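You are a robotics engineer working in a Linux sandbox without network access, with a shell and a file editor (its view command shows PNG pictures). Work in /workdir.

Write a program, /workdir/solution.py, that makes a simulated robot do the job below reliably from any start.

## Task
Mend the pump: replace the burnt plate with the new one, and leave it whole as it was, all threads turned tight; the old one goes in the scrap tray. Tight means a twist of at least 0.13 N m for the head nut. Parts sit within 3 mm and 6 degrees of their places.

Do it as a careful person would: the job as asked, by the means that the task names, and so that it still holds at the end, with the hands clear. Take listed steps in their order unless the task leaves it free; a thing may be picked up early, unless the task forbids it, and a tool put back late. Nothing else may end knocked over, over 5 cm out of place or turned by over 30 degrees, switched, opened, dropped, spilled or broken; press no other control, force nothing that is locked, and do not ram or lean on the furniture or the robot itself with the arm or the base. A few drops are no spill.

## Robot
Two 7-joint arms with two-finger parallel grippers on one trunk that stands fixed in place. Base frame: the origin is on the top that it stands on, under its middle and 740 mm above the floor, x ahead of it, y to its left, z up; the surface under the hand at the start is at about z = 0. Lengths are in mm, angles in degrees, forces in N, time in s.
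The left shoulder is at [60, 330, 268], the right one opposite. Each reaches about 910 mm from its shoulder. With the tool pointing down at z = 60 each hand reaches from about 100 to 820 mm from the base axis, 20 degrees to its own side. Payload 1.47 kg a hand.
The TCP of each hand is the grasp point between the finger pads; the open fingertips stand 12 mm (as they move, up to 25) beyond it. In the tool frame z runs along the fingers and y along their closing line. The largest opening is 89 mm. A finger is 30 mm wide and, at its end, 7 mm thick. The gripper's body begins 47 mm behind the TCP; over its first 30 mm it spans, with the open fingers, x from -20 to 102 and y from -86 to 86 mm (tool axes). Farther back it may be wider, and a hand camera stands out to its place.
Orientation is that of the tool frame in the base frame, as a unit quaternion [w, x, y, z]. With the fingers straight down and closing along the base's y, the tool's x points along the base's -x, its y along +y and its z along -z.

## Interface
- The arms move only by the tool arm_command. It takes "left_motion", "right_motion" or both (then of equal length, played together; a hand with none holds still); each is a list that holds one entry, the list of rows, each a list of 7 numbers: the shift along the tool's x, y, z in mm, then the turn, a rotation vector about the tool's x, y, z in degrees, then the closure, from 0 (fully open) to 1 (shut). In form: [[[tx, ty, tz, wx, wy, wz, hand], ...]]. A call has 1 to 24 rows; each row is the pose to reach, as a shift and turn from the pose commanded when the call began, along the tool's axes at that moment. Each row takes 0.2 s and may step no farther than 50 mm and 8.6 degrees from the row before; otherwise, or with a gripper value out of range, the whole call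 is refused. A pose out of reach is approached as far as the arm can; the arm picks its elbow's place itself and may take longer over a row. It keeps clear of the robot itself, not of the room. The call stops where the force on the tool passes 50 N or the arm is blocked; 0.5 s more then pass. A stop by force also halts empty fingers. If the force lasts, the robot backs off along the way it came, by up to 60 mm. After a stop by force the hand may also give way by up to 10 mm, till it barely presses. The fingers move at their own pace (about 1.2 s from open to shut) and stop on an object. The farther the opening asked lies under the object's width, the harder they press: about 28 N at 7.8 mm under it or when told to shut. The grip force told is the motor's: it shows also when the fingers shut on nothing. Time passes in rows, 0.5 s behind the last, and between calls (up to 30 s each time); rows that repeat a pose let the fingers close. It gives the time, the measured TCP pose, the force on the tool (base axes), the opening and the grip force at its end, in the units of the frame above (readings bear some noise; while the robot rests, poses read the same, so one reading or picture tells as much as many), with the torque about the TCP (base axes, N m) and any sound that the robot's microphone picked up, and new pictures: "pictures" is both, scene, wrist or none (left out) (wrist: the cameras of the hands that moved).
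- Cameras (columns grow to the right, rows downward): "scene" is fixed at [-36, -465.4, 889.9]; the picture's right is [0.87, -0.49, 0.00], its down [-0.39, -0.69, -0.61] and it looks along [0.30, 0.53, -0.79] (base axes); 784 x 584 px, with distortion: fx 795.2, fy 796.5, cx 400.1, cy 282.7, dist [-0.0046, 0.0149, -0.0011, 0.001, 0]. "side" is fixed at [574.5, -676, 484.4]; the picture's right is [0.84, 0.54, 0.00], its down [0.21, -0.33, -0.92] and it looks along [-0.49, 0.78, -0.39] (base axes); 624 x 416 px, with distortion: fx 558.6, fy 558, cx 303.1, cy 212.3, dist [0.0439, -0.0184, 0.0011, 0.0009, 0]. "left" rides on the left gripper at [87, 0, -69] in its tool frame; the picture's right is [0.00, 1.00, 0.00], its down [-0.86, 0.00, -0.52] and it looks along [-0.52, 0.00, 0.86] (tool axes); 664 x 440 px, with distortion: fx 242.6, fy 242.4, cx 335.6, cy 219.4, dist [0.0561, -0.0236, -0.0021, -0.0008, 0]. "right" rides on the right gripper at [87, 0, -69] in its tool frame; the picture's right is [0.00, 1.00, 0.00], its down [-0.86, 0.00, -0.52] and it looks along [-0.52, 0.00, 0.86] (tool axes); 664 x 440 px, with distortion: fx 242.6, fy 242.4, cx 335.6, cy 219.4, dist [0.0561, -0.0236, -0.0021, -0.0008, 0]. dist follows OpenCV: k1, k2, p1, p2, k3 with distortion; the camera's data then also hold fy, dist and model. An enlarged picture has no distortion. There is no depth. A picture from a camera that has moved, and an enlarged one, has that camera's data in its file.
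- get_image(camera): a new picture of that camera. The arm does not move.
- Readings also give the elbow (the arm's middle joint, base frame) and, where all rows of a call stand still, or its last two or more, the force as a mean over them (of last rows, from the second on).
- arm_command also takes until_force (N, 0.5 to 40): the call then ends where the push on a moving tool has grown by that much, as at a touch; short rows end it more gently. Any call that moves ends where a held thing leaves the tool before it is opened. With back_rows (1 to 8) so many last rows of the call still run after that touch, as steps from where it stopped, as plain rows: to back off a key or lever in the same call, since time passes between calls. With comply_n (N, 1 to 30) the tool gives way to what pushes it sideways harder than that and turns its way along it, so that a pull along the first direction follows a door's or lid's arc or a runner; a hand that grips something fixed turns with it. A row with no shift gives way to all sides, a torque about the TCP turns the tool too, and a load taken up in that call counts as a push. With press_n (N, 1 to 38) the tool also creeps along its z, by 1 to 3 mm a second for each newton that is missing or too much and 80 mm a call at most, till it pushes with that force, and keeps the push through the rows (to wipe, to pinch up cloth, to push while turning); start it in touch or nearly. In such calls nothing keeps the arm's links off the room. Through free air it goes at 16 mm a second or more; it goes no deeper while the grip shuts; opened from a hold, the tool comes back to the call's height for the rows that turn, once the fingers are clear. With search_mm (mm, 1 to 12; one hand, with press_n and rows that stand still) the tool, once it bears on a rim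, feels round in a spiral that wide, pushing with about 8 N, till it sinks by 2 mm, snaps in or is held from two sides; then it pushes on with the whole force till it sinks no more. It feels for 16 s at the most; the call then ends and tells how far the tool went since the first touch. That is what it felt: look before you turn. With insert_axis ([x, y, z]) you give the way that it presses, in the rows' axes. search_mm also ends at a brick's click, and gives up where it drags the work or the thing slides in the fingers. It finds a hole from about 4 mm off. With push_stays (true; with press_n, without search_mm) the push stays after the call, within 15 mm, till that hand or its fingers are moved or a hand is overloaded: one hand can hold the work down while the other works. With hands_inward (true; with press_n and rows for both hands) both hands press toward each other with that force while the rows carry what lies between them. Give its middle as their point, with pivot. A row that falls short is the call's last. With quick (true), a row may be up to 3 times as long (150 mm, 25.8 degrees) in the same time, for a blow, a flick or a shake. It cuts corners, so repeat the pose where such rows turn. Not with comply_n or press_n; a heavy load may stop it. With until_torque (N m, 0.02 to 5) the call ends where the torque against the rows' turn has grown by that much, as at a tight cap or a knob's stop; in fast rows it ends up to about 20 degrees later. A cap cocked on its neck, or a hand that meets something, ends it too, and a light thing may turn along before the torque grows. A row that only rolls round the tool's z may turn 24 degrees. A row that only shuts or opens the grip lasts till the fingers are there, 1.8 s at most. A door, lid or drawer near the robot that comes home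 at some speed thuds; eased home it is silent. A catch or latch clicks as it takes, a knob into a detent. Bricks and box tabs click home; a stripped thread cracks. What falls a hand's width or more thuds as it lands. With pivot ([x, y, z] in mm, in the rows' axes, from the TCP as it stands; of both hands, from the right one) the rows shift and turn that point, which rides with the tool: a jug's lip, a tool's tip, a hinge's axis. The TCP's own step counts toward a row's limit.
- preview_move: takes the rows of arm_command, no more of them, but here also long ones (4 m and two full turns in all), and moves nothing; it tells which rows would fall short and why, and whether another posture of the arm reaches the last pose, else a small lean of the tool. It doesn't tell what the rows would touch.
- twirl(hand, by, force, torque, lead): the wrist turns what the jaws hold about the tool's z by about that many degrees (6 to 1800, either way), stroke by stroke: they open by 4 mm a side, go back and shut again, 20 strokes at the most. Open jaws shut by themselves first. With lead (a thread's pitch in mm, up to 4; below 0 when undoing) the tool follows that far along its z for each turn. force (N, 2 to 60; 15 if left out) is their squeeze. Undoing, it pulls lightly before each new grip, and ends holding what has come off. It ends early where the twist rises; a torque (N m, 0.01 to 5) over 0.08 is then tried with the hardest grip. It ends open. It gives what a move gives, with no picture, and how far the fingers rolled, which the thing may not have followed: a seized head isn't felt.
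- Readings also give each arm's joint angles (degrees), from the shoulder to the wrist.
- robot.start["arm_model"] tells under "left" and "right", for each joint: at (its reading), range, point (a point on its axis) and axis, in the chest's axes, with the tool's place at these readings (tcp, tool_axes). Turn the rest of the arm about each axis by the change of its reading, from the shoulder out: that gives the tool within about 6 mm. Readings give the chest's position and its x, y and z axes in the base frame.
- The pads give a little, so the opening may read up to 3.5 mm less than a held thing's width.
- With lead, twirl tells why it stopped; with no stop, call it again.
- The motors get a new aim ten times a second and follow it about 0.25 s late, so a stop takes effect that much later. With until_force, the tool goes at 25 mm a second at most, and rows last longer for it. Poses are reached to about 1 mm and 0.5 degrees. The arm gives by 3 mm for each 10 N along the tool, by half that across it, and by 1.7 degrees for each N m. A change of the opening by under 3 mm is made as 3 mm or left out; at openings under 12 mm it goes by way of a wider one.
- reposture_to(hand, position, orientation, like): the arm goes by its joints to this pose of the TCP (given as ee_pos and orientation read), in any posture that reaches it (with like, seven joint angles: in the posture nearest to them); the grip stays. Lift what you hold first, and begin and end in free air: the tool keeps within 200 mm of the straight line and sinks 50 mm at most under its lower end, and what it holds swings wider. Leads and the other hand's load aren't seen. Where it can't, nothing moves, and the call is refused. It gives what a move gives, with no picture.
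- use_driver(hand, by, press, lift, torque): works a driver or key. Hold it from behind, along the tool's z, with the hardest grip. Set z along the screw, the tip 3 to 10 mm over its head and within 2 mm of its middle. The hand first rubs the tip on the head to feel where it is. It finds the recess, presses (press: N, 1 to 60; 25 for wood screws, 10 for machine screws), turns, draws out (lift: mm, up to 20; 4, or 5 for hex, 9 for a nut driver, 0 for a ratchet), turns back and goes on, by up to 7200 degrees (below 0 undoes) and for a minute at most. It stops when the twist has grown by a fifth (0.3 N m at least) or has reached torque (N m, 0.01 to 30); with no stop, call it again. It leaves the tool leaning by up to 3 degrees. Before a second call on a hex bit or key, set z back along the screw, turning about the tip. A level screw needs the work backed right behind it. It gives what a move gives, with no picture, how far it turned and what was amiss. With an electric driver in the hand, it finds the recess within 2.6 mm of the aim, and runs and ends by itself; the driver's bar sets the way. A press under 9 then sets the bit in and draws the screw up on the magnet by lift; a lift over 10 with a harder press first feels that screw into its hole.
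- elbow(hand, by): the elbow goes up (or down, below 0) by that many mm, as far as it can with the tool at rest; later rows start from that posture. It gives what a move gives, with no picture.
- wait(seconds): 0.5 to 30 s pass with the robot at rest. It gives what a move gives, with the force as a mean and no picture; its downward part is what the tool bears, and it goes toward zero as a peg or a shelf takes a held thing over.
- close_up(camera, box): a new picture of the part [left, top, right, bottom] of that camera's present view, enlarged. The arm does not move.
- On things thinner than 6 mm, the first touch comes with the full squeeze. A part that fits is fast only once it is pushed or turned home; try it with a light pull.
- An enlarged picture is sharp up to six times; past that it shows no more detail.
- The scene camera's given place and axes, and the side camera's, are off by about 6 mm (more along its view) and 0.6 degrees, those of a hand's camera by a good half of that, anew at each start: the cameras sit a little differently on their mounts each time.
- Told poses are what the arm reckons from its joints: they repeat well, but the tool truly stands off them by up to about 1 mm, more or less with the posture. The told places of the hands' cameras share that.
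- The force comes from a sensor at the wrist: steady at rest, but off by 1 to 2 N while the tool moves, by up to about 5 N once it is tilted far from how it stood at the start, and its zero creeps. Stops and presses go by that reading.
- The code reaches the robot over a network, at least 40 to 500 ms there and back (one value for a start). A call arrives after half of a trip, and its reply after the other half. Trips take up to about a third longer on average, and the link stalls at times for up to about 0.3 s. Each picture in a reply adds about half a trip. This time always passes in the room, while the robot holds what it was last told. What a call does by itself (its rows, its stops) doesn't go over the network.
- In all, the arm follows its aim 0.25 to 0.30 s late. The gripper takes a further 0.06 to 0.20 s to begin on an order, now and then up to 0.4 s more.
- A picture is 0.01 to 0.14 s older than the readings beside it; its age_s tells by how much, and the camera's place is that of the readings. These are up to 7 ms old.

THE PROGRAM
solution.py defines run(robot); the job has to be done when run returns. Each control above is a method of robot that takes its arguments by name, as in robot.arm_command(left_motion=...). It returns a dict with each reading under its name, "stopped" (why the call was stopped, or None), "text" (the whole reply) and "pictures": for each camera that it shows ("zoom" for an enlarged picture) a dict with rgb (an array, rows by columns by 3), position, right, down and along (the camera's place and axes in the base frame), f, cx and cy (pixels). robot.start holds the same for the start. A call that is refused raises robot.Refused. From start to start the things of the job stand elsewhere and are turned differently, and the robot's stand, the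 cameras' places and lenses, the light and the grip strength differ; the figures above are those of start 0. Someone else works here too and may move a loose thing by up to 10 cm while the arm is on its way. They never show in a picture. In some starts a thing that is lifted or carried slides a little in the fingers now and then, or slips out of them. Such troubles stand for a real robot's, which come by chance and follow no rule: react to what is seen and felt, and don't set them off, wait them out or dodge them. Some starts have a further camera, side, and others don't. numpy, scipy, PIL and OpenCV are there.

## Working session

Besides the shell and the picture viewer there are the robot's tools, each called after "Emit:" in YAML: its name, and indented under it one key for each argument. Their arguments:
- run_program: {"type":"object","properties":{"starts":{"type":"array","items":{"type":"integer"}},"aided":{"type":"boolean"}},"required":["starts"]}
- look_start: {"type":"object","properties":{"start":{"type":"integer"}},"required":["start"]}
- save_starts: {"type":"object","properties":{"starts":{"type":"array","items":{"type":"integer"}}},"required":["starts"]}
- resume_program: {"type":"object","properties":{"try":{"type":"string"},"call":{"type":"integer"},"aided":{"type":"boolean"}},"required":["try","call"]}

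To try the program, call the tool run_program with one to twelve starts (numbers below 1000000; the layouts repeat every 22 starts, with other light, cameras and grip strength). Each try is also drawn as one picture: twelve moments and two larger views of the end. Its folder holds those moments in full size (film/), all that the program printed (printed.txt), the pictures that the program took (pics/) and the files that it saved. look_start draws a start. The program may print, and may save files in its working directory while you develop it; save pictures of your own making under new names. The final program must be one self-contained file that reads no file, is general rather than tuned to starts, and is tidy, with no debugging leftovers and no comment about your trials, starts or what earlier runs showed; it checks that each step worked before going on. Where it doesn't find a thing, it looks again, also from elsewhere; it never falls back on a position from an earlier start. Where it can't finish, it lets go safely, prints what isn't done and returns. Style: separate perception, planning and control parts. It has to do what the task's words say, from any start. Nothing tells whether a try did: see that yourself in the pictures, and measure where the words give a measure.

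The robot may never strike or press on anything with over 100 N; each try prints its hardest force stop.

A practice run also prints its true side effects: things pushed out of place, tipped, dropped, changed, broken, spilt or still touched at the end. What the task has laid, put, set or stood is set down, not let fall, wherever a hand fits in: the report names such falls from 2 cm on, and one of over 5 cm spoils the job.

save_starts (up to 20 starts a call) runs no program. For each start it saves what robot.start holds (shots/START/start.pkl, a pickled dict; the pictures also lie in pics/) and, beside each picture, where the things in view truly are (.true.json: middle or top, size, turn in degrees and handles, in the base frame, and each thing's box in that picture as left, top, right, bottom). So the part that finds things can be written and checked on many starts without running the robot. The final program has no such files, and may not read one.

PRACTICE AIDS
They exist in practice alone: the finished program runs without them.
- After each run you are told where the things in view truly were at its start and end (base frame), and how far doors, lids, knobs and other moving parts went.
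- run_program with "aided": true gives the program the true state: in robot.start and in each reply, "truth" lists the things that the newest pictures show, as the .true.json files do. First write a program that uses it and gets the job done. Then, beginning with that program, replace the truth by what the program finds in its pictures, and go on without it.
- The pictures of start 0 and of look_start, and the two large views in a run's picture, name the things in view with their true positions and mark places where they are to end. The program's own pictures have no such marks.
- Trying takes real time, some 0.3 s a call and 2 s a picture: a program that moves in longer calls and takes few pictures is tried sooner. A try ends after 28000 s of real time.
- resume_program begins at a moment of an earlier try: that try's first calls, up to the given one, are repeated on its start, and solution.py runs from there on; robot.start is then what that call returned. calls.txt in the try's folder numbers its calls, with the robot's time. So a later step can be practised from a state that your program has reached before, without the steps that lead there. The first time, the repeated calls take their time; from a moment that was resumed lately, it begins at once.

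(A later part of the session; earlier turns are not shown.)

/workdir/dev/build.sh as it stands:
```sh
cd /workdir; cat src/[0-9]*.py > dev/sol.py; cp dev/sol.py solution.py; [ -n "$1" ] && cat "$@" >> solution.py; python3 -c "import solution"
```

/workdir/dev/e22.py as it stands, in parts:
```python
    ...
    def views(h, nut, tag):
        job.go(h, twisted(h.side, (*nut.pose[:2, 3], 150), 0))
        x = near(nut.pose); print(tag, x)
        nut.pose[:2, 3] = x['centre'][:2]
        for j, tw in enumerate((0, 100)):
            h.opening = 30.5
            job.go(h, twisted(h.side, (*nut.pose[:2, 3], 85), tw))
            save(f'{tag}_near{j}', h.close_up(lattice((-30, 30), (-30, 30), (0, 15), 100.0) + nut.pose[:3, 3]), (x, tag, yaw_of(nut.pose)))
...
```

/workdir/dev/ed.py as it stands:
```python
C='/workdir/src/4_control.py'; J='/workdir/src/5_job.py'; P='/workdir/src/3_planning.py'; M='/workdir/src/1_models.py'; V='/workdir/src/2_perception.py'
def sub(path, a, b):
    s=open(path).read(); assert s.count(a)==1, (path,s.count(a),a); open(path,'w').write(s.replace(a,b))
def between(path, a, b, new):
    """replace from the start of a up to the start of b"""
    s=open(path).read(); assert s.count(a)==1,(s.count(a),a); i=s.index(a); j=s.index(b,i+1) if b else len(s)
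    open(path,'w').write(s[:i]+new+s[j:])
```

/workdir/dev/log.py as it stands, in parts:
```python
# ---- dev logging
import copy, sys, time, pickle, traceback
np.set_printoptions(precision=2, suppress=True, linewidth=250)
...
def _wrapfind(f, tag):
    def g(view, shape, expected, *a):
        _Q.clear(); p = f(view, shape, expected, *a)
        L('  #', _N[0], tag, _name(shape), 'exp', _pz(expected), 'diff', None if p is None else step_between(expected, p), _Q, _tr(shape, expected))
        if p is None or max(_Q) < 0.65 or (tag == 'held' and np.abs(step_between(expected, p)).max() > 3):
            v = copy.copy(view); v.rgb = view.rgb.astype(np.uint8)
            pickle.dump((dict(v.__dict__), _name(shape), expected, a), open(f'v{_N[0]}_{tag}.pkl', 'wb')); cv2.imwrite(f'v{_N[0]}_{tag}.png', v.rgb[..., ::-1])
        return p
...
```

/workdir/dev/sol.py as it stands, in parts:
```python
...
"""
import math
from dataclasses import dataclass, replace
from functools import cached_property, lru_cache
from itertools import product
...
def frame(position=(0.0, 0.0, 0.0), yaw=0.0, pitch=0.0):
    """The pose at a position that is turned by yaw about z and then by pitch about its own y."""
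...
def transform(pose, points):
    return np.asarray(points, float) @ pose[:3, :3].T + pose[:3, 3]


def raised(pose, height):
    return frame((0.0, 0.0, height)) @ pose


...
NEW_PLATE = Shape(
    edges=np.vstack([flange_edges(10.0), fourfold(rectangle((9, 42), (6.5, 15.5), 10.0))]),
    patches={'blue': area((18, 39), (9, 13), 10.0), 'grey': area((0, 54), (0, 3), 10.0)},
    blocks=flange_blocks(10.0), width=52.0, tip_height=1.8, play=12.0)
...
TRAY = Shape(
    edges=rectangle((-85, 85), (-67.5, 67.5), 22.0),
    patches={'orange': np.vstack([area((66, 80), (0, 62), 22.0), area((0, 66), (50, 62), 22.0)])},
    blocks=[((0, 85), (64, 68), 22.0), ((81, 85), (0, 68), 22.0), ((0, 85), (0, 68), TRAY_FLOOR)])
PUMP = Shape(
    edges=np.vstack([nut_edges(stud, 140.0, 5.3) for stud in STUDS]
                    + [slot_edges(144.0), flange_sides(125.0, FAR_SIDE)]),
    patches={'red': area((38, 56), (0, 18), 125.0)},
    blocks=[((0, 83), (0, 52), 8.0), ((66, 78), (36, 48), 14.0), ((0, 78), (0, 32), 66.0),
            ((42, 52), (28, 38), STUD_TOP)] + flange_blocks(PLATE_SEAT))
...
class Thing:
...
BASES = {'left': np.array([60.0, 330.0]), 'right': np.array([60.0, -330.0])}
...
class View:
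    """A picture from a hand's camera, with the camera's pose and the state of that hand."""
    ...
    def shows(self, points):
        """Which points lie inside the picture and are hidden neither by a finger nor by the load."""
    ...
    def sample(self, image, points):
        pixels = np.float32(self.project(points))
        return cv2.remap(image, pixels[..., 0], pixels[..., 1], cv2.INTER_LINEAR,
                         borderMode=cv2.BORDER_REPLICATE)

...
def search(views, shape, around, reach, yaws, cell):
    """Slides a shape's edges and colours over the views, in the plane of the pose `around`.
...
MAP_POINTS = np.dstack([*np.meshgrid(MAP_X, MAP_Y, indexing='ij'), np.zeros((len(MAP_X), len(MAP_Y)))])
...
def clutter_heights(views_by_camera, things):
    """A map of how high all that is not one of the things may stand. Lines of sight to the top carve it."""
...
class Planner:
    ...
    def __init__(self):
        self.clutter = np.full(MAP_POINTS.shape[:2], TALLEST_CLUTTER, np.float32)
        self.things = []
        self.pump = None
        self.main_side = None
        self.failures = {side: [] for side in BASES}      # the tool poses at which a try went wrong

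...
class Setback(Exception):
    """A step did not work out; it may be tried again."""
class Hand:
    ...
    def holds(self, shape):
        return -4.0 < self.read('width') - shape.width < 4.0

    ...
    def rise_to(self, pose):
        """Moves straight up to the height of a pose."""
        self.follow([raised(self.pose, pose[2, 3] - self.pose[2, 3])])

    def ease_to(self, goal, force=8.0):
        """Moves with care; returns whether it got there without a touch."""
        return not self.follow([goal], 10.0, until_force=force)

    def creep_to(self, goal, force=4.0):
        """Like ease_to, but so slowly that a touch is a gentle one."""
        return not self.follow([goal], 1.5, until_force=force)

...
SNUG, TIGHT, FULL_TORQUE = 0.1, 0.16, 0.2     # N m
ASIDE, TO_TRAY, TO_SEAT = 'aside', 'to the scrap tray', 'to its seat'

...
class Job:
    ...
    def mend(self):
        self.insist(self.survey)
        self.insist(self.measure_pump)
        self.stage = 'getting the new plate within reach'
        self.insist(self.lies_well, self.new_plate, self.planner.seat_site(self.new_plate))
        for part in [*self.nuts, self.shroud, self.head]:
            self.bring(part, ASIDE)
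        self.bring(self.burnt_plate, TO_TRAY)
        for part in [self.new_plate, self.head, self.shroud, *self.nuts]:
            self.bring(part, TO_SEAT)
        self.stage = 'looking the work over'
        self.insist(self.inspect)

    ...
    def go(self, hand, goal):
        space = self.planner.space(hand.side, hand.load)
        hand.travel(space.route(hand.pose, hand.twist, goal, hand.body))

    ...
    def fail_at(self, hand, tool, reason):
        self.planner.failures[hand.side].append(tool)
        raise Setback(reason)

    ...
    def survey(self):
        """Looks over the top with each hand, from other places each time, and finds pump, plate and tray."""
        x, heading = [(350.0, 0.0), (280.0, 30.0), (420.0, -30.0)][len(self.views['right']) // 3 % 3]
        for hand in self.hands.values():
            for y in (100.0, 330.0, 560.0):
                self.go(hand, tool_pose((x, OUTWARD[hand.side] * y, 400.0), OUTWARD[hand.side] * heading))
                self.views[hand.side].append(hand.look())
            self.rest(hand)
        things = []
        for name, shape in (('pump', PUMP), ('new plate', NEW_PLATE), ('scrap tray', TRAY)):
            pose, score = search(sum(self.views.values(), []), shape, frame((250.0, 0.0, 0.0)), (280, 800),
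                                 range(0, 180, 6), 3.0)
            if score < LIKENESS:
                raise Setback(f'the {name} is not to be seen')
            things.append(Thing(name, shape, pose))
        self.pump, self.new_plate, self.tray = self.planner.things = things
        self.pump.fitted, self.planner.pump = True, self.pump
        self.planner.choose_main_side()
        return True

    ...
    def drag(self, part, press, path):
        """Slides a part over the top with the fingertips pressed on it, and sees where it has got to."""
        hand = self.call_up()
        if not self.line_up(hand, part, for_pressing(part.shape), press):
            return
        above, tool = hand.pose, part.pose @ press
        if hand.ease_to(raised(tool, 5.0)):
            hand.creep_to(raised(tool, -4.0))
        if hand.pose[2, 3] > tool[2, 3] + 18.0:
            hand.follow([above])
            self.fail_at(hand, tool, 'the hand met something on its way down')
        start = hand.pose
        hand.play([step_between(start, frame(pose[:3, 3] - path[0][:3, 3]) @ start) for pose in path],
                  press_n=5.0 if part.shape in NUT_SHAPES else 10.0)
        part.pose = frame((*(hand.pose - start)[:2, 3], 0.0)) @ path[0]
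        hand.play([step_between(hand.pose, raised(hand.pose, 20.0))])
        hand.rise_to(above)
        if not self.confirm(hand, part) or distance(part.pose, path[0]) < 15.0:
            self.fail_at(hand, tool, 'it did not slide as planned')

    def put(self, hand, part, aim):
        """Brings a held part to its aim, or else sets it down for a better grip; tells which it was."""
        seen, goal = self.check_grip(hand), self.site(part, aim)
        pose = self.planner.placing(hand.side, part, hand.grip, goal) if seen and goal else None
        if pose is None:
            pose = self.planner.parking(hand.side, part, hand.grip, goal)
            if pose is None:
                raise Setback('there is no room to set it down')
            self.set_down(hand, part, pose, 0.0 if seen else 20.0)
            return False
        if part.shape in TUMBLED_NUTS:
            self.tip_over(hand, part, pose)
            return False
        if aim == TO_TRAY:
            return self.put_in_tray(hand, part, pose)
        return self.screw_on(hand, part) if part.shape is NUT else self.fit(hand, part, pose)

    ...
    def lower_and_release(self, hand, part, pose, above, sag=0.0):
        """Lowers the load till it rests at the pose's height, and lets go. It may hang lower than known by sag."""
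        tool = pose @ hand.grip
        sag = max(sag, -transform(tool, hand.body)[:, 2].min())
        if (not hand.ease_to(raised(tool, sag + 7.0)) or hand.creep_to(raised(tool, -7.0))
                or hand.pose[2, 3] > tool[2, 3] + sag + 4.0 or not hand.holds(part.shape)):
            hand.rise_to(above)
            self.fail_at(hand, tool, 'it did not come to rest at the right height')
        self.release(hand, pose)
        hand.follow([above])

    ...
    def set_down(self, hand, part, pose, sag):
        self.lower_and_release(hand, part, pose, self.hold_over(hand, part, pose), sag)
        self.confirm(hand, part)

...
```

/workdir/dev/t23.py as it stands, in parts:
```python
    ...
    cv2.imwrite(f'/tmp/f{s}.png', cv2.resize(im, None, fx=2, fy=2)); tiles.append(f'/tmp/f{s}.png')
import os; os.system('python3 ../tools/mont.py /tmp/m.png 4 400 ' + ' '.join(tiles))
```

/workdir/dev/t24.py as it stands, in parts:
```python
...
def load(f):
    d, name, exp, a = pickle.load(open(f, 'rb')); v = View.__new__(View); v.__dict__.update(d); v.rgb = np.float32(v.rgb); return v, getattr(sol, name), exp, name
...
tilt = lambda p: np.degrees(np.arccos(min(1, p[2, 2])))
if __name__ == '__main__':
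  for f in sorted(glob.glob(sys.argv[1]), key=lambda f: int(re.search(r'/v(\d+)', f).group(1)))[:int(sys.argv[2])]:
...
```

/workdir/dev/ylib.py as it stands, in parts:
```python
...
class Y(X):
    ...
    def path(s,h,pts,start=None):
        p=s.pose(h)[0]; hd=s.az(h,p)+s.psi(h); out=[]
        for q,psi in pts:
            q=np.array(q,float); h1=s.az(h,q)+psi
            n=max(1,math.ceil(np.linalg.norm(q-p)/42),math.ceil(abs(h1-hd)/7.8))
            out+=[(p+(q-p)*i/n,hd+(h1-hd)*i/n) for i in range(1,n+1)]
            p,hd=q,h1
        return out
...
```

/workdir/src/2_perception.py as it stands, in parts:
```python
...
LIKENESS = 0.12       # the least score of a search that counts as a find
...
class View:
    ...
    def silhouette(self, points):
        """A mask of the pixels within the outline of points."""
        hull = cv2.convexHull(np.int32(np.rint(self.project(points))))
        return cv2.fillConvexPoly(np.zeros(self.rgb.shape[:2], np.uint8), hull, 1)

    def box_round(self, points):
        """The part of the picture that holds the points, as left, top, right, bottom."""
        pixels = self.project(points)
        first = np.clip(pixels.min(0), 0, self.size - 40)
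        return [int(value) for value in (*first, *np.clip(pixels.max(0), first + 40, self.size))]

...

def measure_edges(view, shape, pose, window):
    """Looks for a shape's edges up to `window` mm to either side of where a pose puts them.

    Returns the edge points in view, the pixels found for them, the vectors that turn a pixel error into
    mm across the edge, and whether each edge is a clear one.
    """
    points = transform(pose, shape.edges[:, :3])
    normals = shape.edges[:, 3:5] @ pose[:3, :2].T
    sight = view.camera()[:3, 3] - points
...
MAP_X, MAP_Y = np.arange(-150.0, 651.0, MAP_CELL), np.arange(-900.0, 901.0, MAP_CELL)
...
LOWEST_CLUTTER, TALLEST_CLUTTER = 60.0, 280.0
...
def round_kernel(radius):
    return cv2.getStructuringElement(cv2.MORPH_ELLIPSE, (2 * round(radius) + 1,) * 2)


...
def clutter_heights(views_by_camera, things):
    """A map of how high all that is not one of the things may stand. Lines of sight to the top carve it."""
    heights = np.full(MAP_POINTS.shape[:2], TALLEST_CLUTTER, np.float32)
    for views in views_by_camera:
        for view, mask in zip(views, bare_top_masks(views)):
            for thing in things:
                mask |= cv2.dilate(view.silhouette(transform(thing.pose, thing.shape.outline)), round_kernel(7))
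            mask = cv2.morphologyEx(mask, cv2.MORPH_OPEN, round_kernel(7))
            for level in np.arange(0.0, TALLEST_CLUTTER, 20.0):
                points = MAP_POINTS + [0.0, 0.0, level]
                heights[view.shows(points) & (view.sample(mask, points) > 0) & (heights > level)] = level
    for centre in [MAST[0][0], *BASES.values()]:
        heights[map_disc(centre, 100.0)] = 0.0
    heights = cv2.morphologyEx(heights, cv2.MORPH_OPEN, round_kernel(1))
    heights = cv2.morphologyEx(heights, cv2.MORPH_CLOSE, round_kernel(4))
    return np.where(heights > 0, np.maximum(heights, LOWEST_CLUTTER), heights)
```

```bash
cd /workdir/dev; cat > t30.py <<'EOF'
import sol, glob, json, re, sys, os, pickle
from sol import *
np.set_printoptions(precision=2, suppress=True, linewidth=200)
CAM = np.eye(4); CAM[:3, :3] = Rotation.from_matrix(np.array([[0, 1, 0], [-.856, 0, -.517], [-.517, 0, .856]]).T).as_matrix(); CAM[:3, 3] = 87, 0, -69
def loadv(f):
    d = json.load(open(f[:-3] + 'json')); d['rgb'] = cv2.imread(f)[..., ::-1]
    v = View(d, np.eye(4), 89.0, np.zeros(6)); v.tool = v.told @ np.linalg.inv(CAM); return v
def views_of(run):
    fs = [f for f in sorted(glob.glob(f'../runs/{run}/pics/*.png'), key=lambda f: int(os.path.basename(f).split('_')[0])) if re.search('_(left|right).png', f) and '/000_' not in f]
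    return {s: [loadv(f) for f in fs if s in os.path.basename(f)][:3 if s == 'left' else 6] for s in BASES}
def runs_by_layout():
    out = {}
    for d in sorted(glob.glob('../runs/0[23]*_start*')):
        r = os.path.basename(d)
        if len(glob.glob(d + '/pics/0*_right.png')) >= 4 and len(glob.glob(d + '/pics/0*_left.png')) >= 4: out[int(r.split('start')[1]) % 22] = r
    return dict(sorted(out.items()))
def things_of(V):
    vs = V['left'] + V['right'][:3]; out = []
    for name, shape in (('pump', PUMP), ('new plate', NEW_PLATE), ('scrap tray', TRAY)):
        pose, score = search(vs, shape, frame((250.0, 0.0, 0.0)), (280, 800), range(0, 180, 6), 3.0); out.append((name, pose))
    return out
def things(run):
    f = f'/tmp/th_{run}.pkl'
    if not os.path.exists(f): pickle.dump(things_of(views_of(run)), open(f, 'wb'))
    return [Thing(n, s, p) for (n, p), s in zip(pickle.load(open(f, 'rb')), (PUMP, NEW_PLATE, TRAY))]
def mosaic(V):
    vs = V['left'] + V['right'][:3]
    d = np.array([np.where(v.shows(MAP_POINTS), np.linalg.norm(MAP_POINTS - v.told[:3, 3], axis=2), 1e9) for v in vs])
    im = np.array([v.sample(v.rgb, MAP_POINTS) for v in vs]); k = d.argmin(0)
    return np.take_along_axis(im, k[None, ..., None], 0)[0] * (d.min(0) < 1e8)[..., None]
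if __name__ == '__main__':
    R = runs_by_layout(); print(R); tiles = []
    for l, run in R.items():
        V = views_of(run); H = clutter_heights(V.values(), things(run)); im = mosaic(V)
        free = np.uint8(H == 0); edge = free - cv2.erode(free, np.ones((3, 3), np.uint8)); im[edge > 0] = (0, 255, 0)
        low = (H > 0) & (H < 140); im[low] = 0.5 * im[low] + (0, 0, 127)
        im = np.ascontiguousarray(np.uint8(im)[::-1, ::-1, ::-1]); cv2.putText(im, str(l), (3, 15), 0, 0.6, (0, 0, 255), 2); tiles.append(im)
    while len(tiles) % 4: tiles.append(tiles[0] * 0)
    cv2.imwrite('/tmp/m.png', np.vstack([np.hstack(tiles[i:i + 4]) for i in range(0, len(tiles), 4)]))
EOF
time python3 t30.py
```

```text
{0: '030_start66', 1: '030_start67', 2: '029_start24', 3: '030_start69', 4: '030_start70', 6: '030_start72', 7: '030_start73', 8: '029_start30', 10: '030_start76', 11: '029_start33', 13: '030_start79', 14: '028_start36', 16: '030_start82', 18: '030_start84', 19: '030_start85', 20: '028_start64', 21: '030_start87'}
real	0m57.275s
user	0m55.050s
sys	0m2.808s
```

View /tmp/m.png

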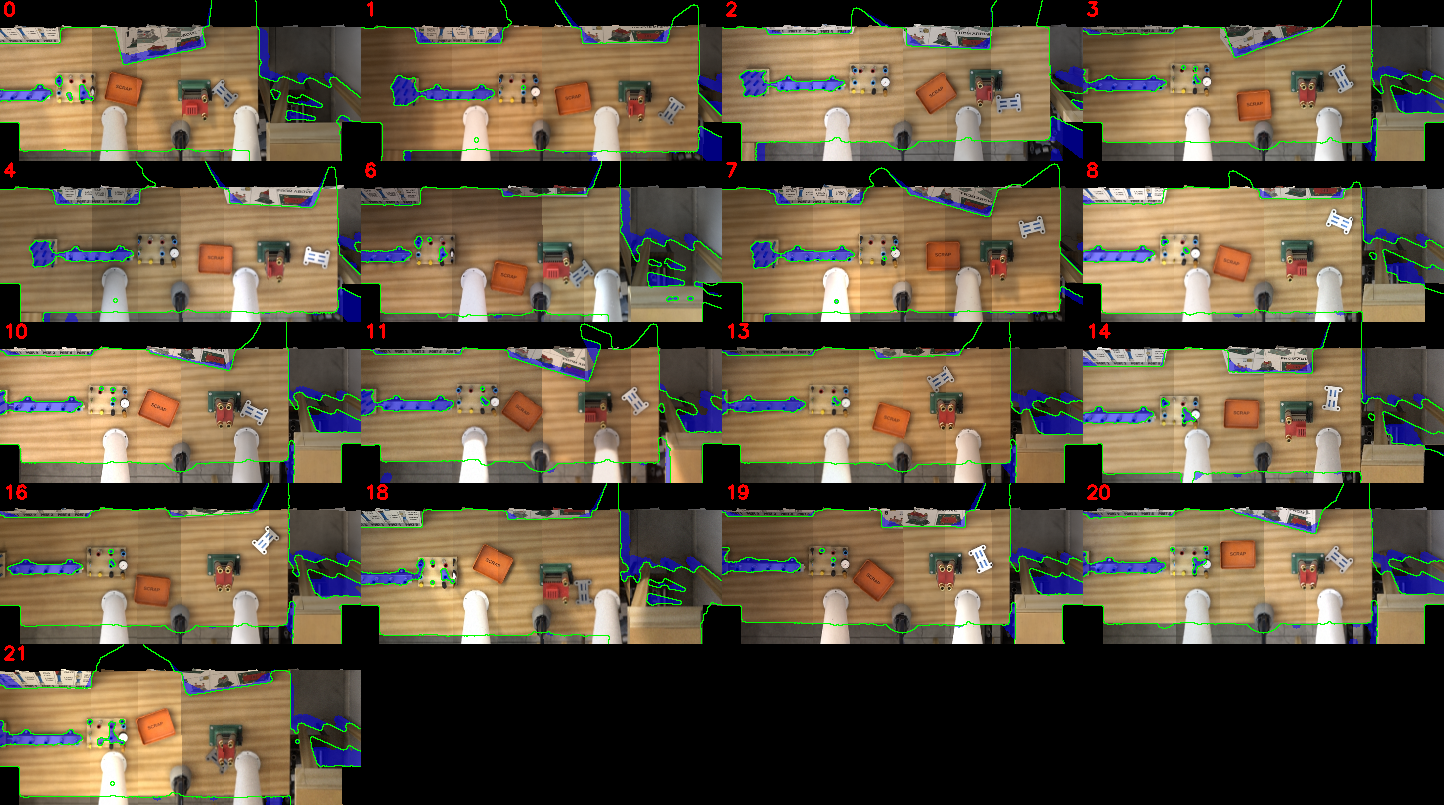

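```bash
cd /workdir/dev; cat > t31.py <<'EOF'
from t30 import *
import copy
TRUE = {0:(184,-221),1:(104,-653),2:(138,-533),3:(264,-390),4:(173,-682),6:(101,-196),7:(320,-645),8:(344,-382),10:(197,-367),11:(258,-471),13:(368,-191),16:(372,-429),18:(113,-213),19:(272,-396),21:(79,-189)}
runs = [os.path.basename(d) for d in sorted(glob.glob('../runs/0[23]*_start*')) if int(d.split('start')[1]) % 22 in (0, 1, 2, 6, 10, 18, 21) and len(glob.glob(d + '/pics/0*_right.png')) >= 4 and len(glob.glob(d + '/pics/0*_left.png')) >= 4]
seen = set()
for run in runs[::-1]:
    s = int(run.split('start')[1])
    if s in seen: continue
    seen.add(s); V = views_of(run); vs = V['left'] + V['right'][:3]; pump = things(run)[0]
    A = frame((250.0, 0.0, 0.0)); T = TRUE[s % 22]
    def S(views):
        p, sc = search(views, NEW_PLATE, A, (280, 800), range(0, 180, 6), 3.0); return f"{sc:.2f}{'' if math.dist(p[:2, 3], T) < 20 else 'X'}"
    a = S(vs)
    for v in vs: v.covered = v.silhouette(transform(pump.pose, PUMP.outline))
    print(s, s % 22, a, 'masked', S(vs), 'each', [S([v]) for v in vs if v.shows(np.array([[*T, 10.0]] * 2))[0]], flush=True)
EOF
time python3 t31.py
```

```text
87 21 0.07 masked 0.18 each ['0.22', '0.43', '0.25']
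84 18 0.27 masked 0.57 each ['0.28', '0.55', '0.68', '0.75']
76 10 0.46 masked 0.76 each ['0.50', '0.79', '0.81']
72 6 0.27 masked 0.54 each ['0.69', '0.71', '0.68']
67 1 0.26 masked 0.63 each ['0.57', '0.84']
66 0 0.57 masked 0.66 each ['0.62', '0.68', '0.71', '0.71']
24 2 0.47 masked 0.75 each ['0.35', '0.80']
23 1 0.31 masked 0.70 each ['0.63', '0.82']
65 21 0.15 masked 0.31 each ['0.38', '0.50', '0.09X']
62 18 0.16 masked 0.31 each ['0.09', '0.54', '0.58', '0.71']
54 10 0.27 masked 0.66 each ['0.34', '0.77', '0.72']
50 6 0.16 masked 0.42 each ['0.19', '0.63', '0.75']
45 1 0.24 masked 0.60 each ['0.65', '0.83']
44 0 0.36 masked 0.52 each ['0.46', '0.69', '0.68', '0.72']
40 18 0.23 masked 0.51 each ['0.16', '0.73', '0.74', '0.79']
28 6 0.33 masked 0.70 each ['0.68', '0.80', '0.75']
real	0m53.322s
user	0m53.976s
sys	0m0.504s
```

```bash
cd /workdir; grep -a -A6 -B3 "^684 " runs/030_start76/log.txt | sed -e 's/ J \[.*ez [0-9]*//' | cut -c1-330; grep -ah -o "passed its limit at [0-9]* N" runs/0[23]*/log.txt | sort | uniq -c; grep -al "passed its limit" runs/0[23]*/log.txt | tr '\n' ' '
```

```text
681 preview every row is in reach
682 arm r t1361 1 [-0.3 -0.6  0.  -0.4  0.  -0.1  0.9]  p [284.3, -173.3, 218.1] hd 155.0 F [0.0, 0.2, -0.5] T [-0.03, 0.0, 0.0] w 16.7 
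683 arm r t1364 5 [-0.  -0.8 49.3  0.5  0.1 -0.1  0.9] {'until_force': 8.0} p [284.3, -174.3, 169.2] hd 155.5 F [-0.1, 0.0, -0.2] T [0.01, -0.01, 0.01] w 16.7 
684 arm r t1365 7 [ 0.2  0.4 10.4  0.3 -0.   0.4  0.9] {'until_force': 4.0} p [284.1, -172.8, 165.9] hd 155.5 F [-0.2, -0.1, -0.5] T [0.02, -0.03, 0.0] w 16.7 ['stopped in row 4 (right hand): the force on the tool passed its limit at 50 N (the readings are from after the stop); the commanded pose is now the measured one']
685 arm r t1369 15 [  2.4  -0.8   0.5   0.4   0.4 120.    0.9] {'until_torque': 0.1} p [282.7, -173.1, 165.8] hd 35.2 F [4.6, -2.0, -1.0] T [-0.12, -0.12, 0.0] w 16.7 
686 arm r t1370 2 [ 0.4  0.7 -1.5  0.   0.   0.   0.9]  p [282.2, -172.6, 167.1] hd 35.3 F [0.0, 0.1, -0.5] T [-0.01, 0.02, 0.0] w 16.7 
687 arm r t1371 4 [ 0.1  0.6 -5.7 -0.2  0.2  0.1  0.9] {'until_force': 4.0} p [282.6, -172.9, 172.7] hd 35.3 F [-0.1, 0.3, -0.6] T [-0.05, 0.0, 0.0] w 16.7 
688 arm r t1372 2 [ -0.   -0.6 -45.4  -0.   -0.   -0.    0.9]  p [282.8, -173.0, 217.8] hd 35.3 F [0.1, 0.3, -0.6] T [-0.05, 0.01, 0.0] w 16.7 
689 preview every row is in reach
690 arm r t1377 20 [   0.7    1.6    0.    -0.1   -1.  -119.8    0.9]  p [283.8, -173.4, 217.5] hd 154.9 F [-0.1, 0.0, -0.4] T [0.0, -0.02, -0.01] w 16.7 
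      1 passed its limit at 109 N
      1 passed its limit at 117 N
      3 passed its limit at 50 N
      1 passed its limit at 53 N
      1 passed its limit at 60 N
      1 passed its limit at 62 N
      1 passed its limit at 81 N
runs/025_start36/log.txt runs/025_start40/log.txt runs/028_start29/log.txt runs/028_start33/log.txt runs/030_start76/log.txt 
```

```bash
cd /workdir; grep -a "passed its limit" runs/025_start36/log.txt runs/025_start40/log.txt | sed -e 's/ T \[[^]]*\]//' -e 's/(the readings.*//' -e 's/runs\/025_start//' -e 's/\/log.txt//'| cut -c1-250
cd dev; cat > e_.py <<'EOF'
from ed import *
sub(M, "import math\nfrom dataclasses", "import math\nfrom copy import copy\nfrom dataclasses")
sub(V, '''    def box_round(self, points):''', '''    def past(self, thing):
        """This view without the part of it that a thing hides."""
        view = copy(self)
        view.covered = self.silhouette(transform(thing.pose, thing.shape.outline))
        return view

    def box_round(self, points):''')
sub(V, '''def measure_edges(view, shape, pose, window):''', '''def find_on_top(views, shape):
    """Looks for a thing all over the top, in the views together or else in any one. Returns the pose, or None."""
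    for groups in ([views], [[view] for view in views]):
        pose, score = max((search(group, shape, frame((250.0, 0.0, 0.0)), (280, 800), range(0, 180, 6), 3.0)
                           for group in groups), key=lambda result: result[1])
        if score > LIKENESS:
            return pose
    return None


def measure_edges(view, shape, pose, window):''')
sub(V, '''    heights = cv2.morphologyEx(heights, cv2.MORPH_CLOSE, round_kernel(4))
''', '''    heights = cv2.morphologyEx(heights, cv2.MORPH_CLOSE, round_kernel(4))
    # Other furniture may have the top's colour. Well ahead of the robot it shows where the top itself ends.
    bare = np.mean(heights[(MAP_X > 330.0) & (MAP_X < 450.0)] == 0, 0) > 0.5
    heights[:, ~(np.maximum.accumulate(bare) & np.maximum.accumulate(bare[::-1])[::-1])] = TALLEST_CLUTTER
''')
between(J, "        things = []\n        for name, shape in (('pump'", "        self.pump.fitted, self.planner.pump", '''        views, things = [view for side in BASES for view in self.views[side][-3:]], []
        for name, shape in (('pump', PUMP), ('new plate', NEW_PLATE), ('scrap tray', TRAY)):
            pose = find_on_top([view.past(things[0]) for view in views] if things else views, shape)
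            if pose is None:
                raise Setback(f'the {name} is not to be seen')
            things.append(Thing(name, shape, pose))
        self.pump, self.new_plate, self.tray = self.planner.things = things
''')
sub(J, "self.set_down(hand, part, pose, 0.0 if seen else 20.0)", "self.set_down(hand, part, pose, 0.0 if seen else 10.0 + 0.45 * part.shape.radius)")
between(J, '''        """Lowers the load till it rests at the pose's height''', "            hand.rise_to(above)\n            self.fail_at(hand, tool, 'it did not come to rest", '''        """Lowers the load till it rests at the pose's height, and lets go.

        It may hang askew and so be lower than known, by sag; then it is pressed level in the jaws.
        """
        tool, force = pose @ hand.grip, 4.0 + sag / 4
        sag = max(sag, -transform(tool, hand.body)[:, 2].min())
        if (not hand.ease_to(raised(tool, sag + 7.0)) or hand.creep_to(raised(tool, -7.0), force)
                or hand.pose[2, 3] > tool[2, 3] + sag + 4.0 or not hand.holds(part.shape)):
''')
EOF
python3 e_.py; sed -i 's/^import copy, sys/import copy as _copy, sys/; s/copy\.copy(/_copy.copy(/g' log.py; cd ..; sh dev/build.sh dev/log.py; cd dev; python3 t30.py >/dev/null; python3 -c "
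import cv2; im=cv2.imread('/tmp/m.png'); cv2.imwrite('/tmp/m.png', cv2.resize(im,None,fx=.8,fy=.8,interpolation=cv2.INTER_AREA))"
```

```text
36:452 arm r t953 10 [107.3  72.5 175.3   4.9  -8.3  10.8   0.9]  p [507.9, -381.7, 276.9] hd 4.1 F [-9.6, -0.9, 3.2] w 20.4 J [-13,12,10,92,-6,96,-7] ez 543 ['stopped in row 5 (right hand): the force on the tool passed its limit at 109 N 
36:454 arm r t955 10 [ 79.3  15.3 171.5   3.1  -9.6   3.6   0.9]  p [509.0, -382.5, 276.0] hd 5.5 F [-4.6, -0.2, 1.5] w 20.4 J [-13,11,10,94,-6,94,-8] ez 546 ['stopped in row 4 (right hand): the force on the tool passed its limit at 81 N 
36:456 arm r t957 10 [ 73.7  16.  172.8   3.2 -10.9   5.    0.9]  p [509.9, -384.6, 273.5] hd 5.5 F [-2.9, -0.4, 0.3] w 20.4 J [-13,10,9,95,-6,92,-9] ez 547 ['stopped in row 4 (right hand): the force on the tool passed its limit at 62 N 
36:458 arm r t959 10 [ 69.1  13.4 171.9   3.3 -11.9   4.9   0.9]  p [512.2, -390.6, 262.9] hd 4.2 F [-1.7, -1.5, -1.2] w 20.4 J [-14,9,9,99,-5,88,-8] ez 550 ['stopped in row 4 (right hand): the force on the tool passed its limit at 117 N 
40:173 arm r t396 23 [ 174.8  -87.7 -100.7    0.     0.    -0.     0.9] {'press_n': 10.0} p [274.8, -230.5, 29.5] hd -38.6 F [2.1, -1.7, -0.4] w 10.1 J [1,-1,7,158,29,50,22] ez 562 ['head pan, tilt: [1.8, 68.8]', 'stopped in row 15 (right hand): the 
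```

View /tmp/m.png

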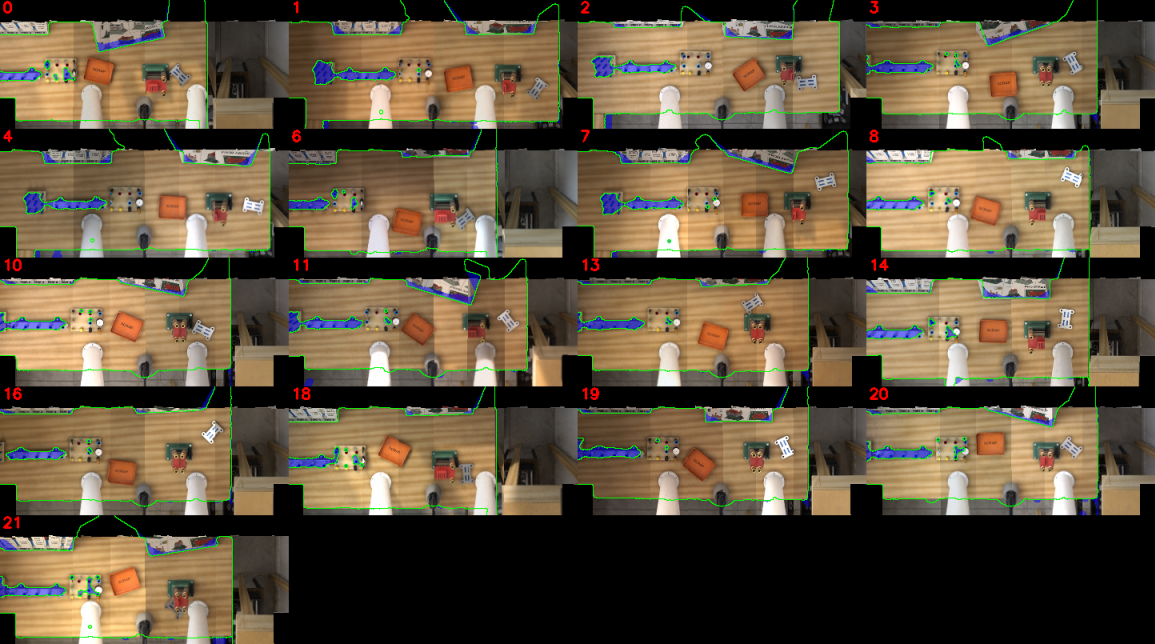

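```bash
cd /workdir; sh dev/build.sh dev/log.py; awk 'length>118 {print FILENAME": "FNR": "length}' src/*.py; cp -r src src_v031
```

```text
(no output)
```

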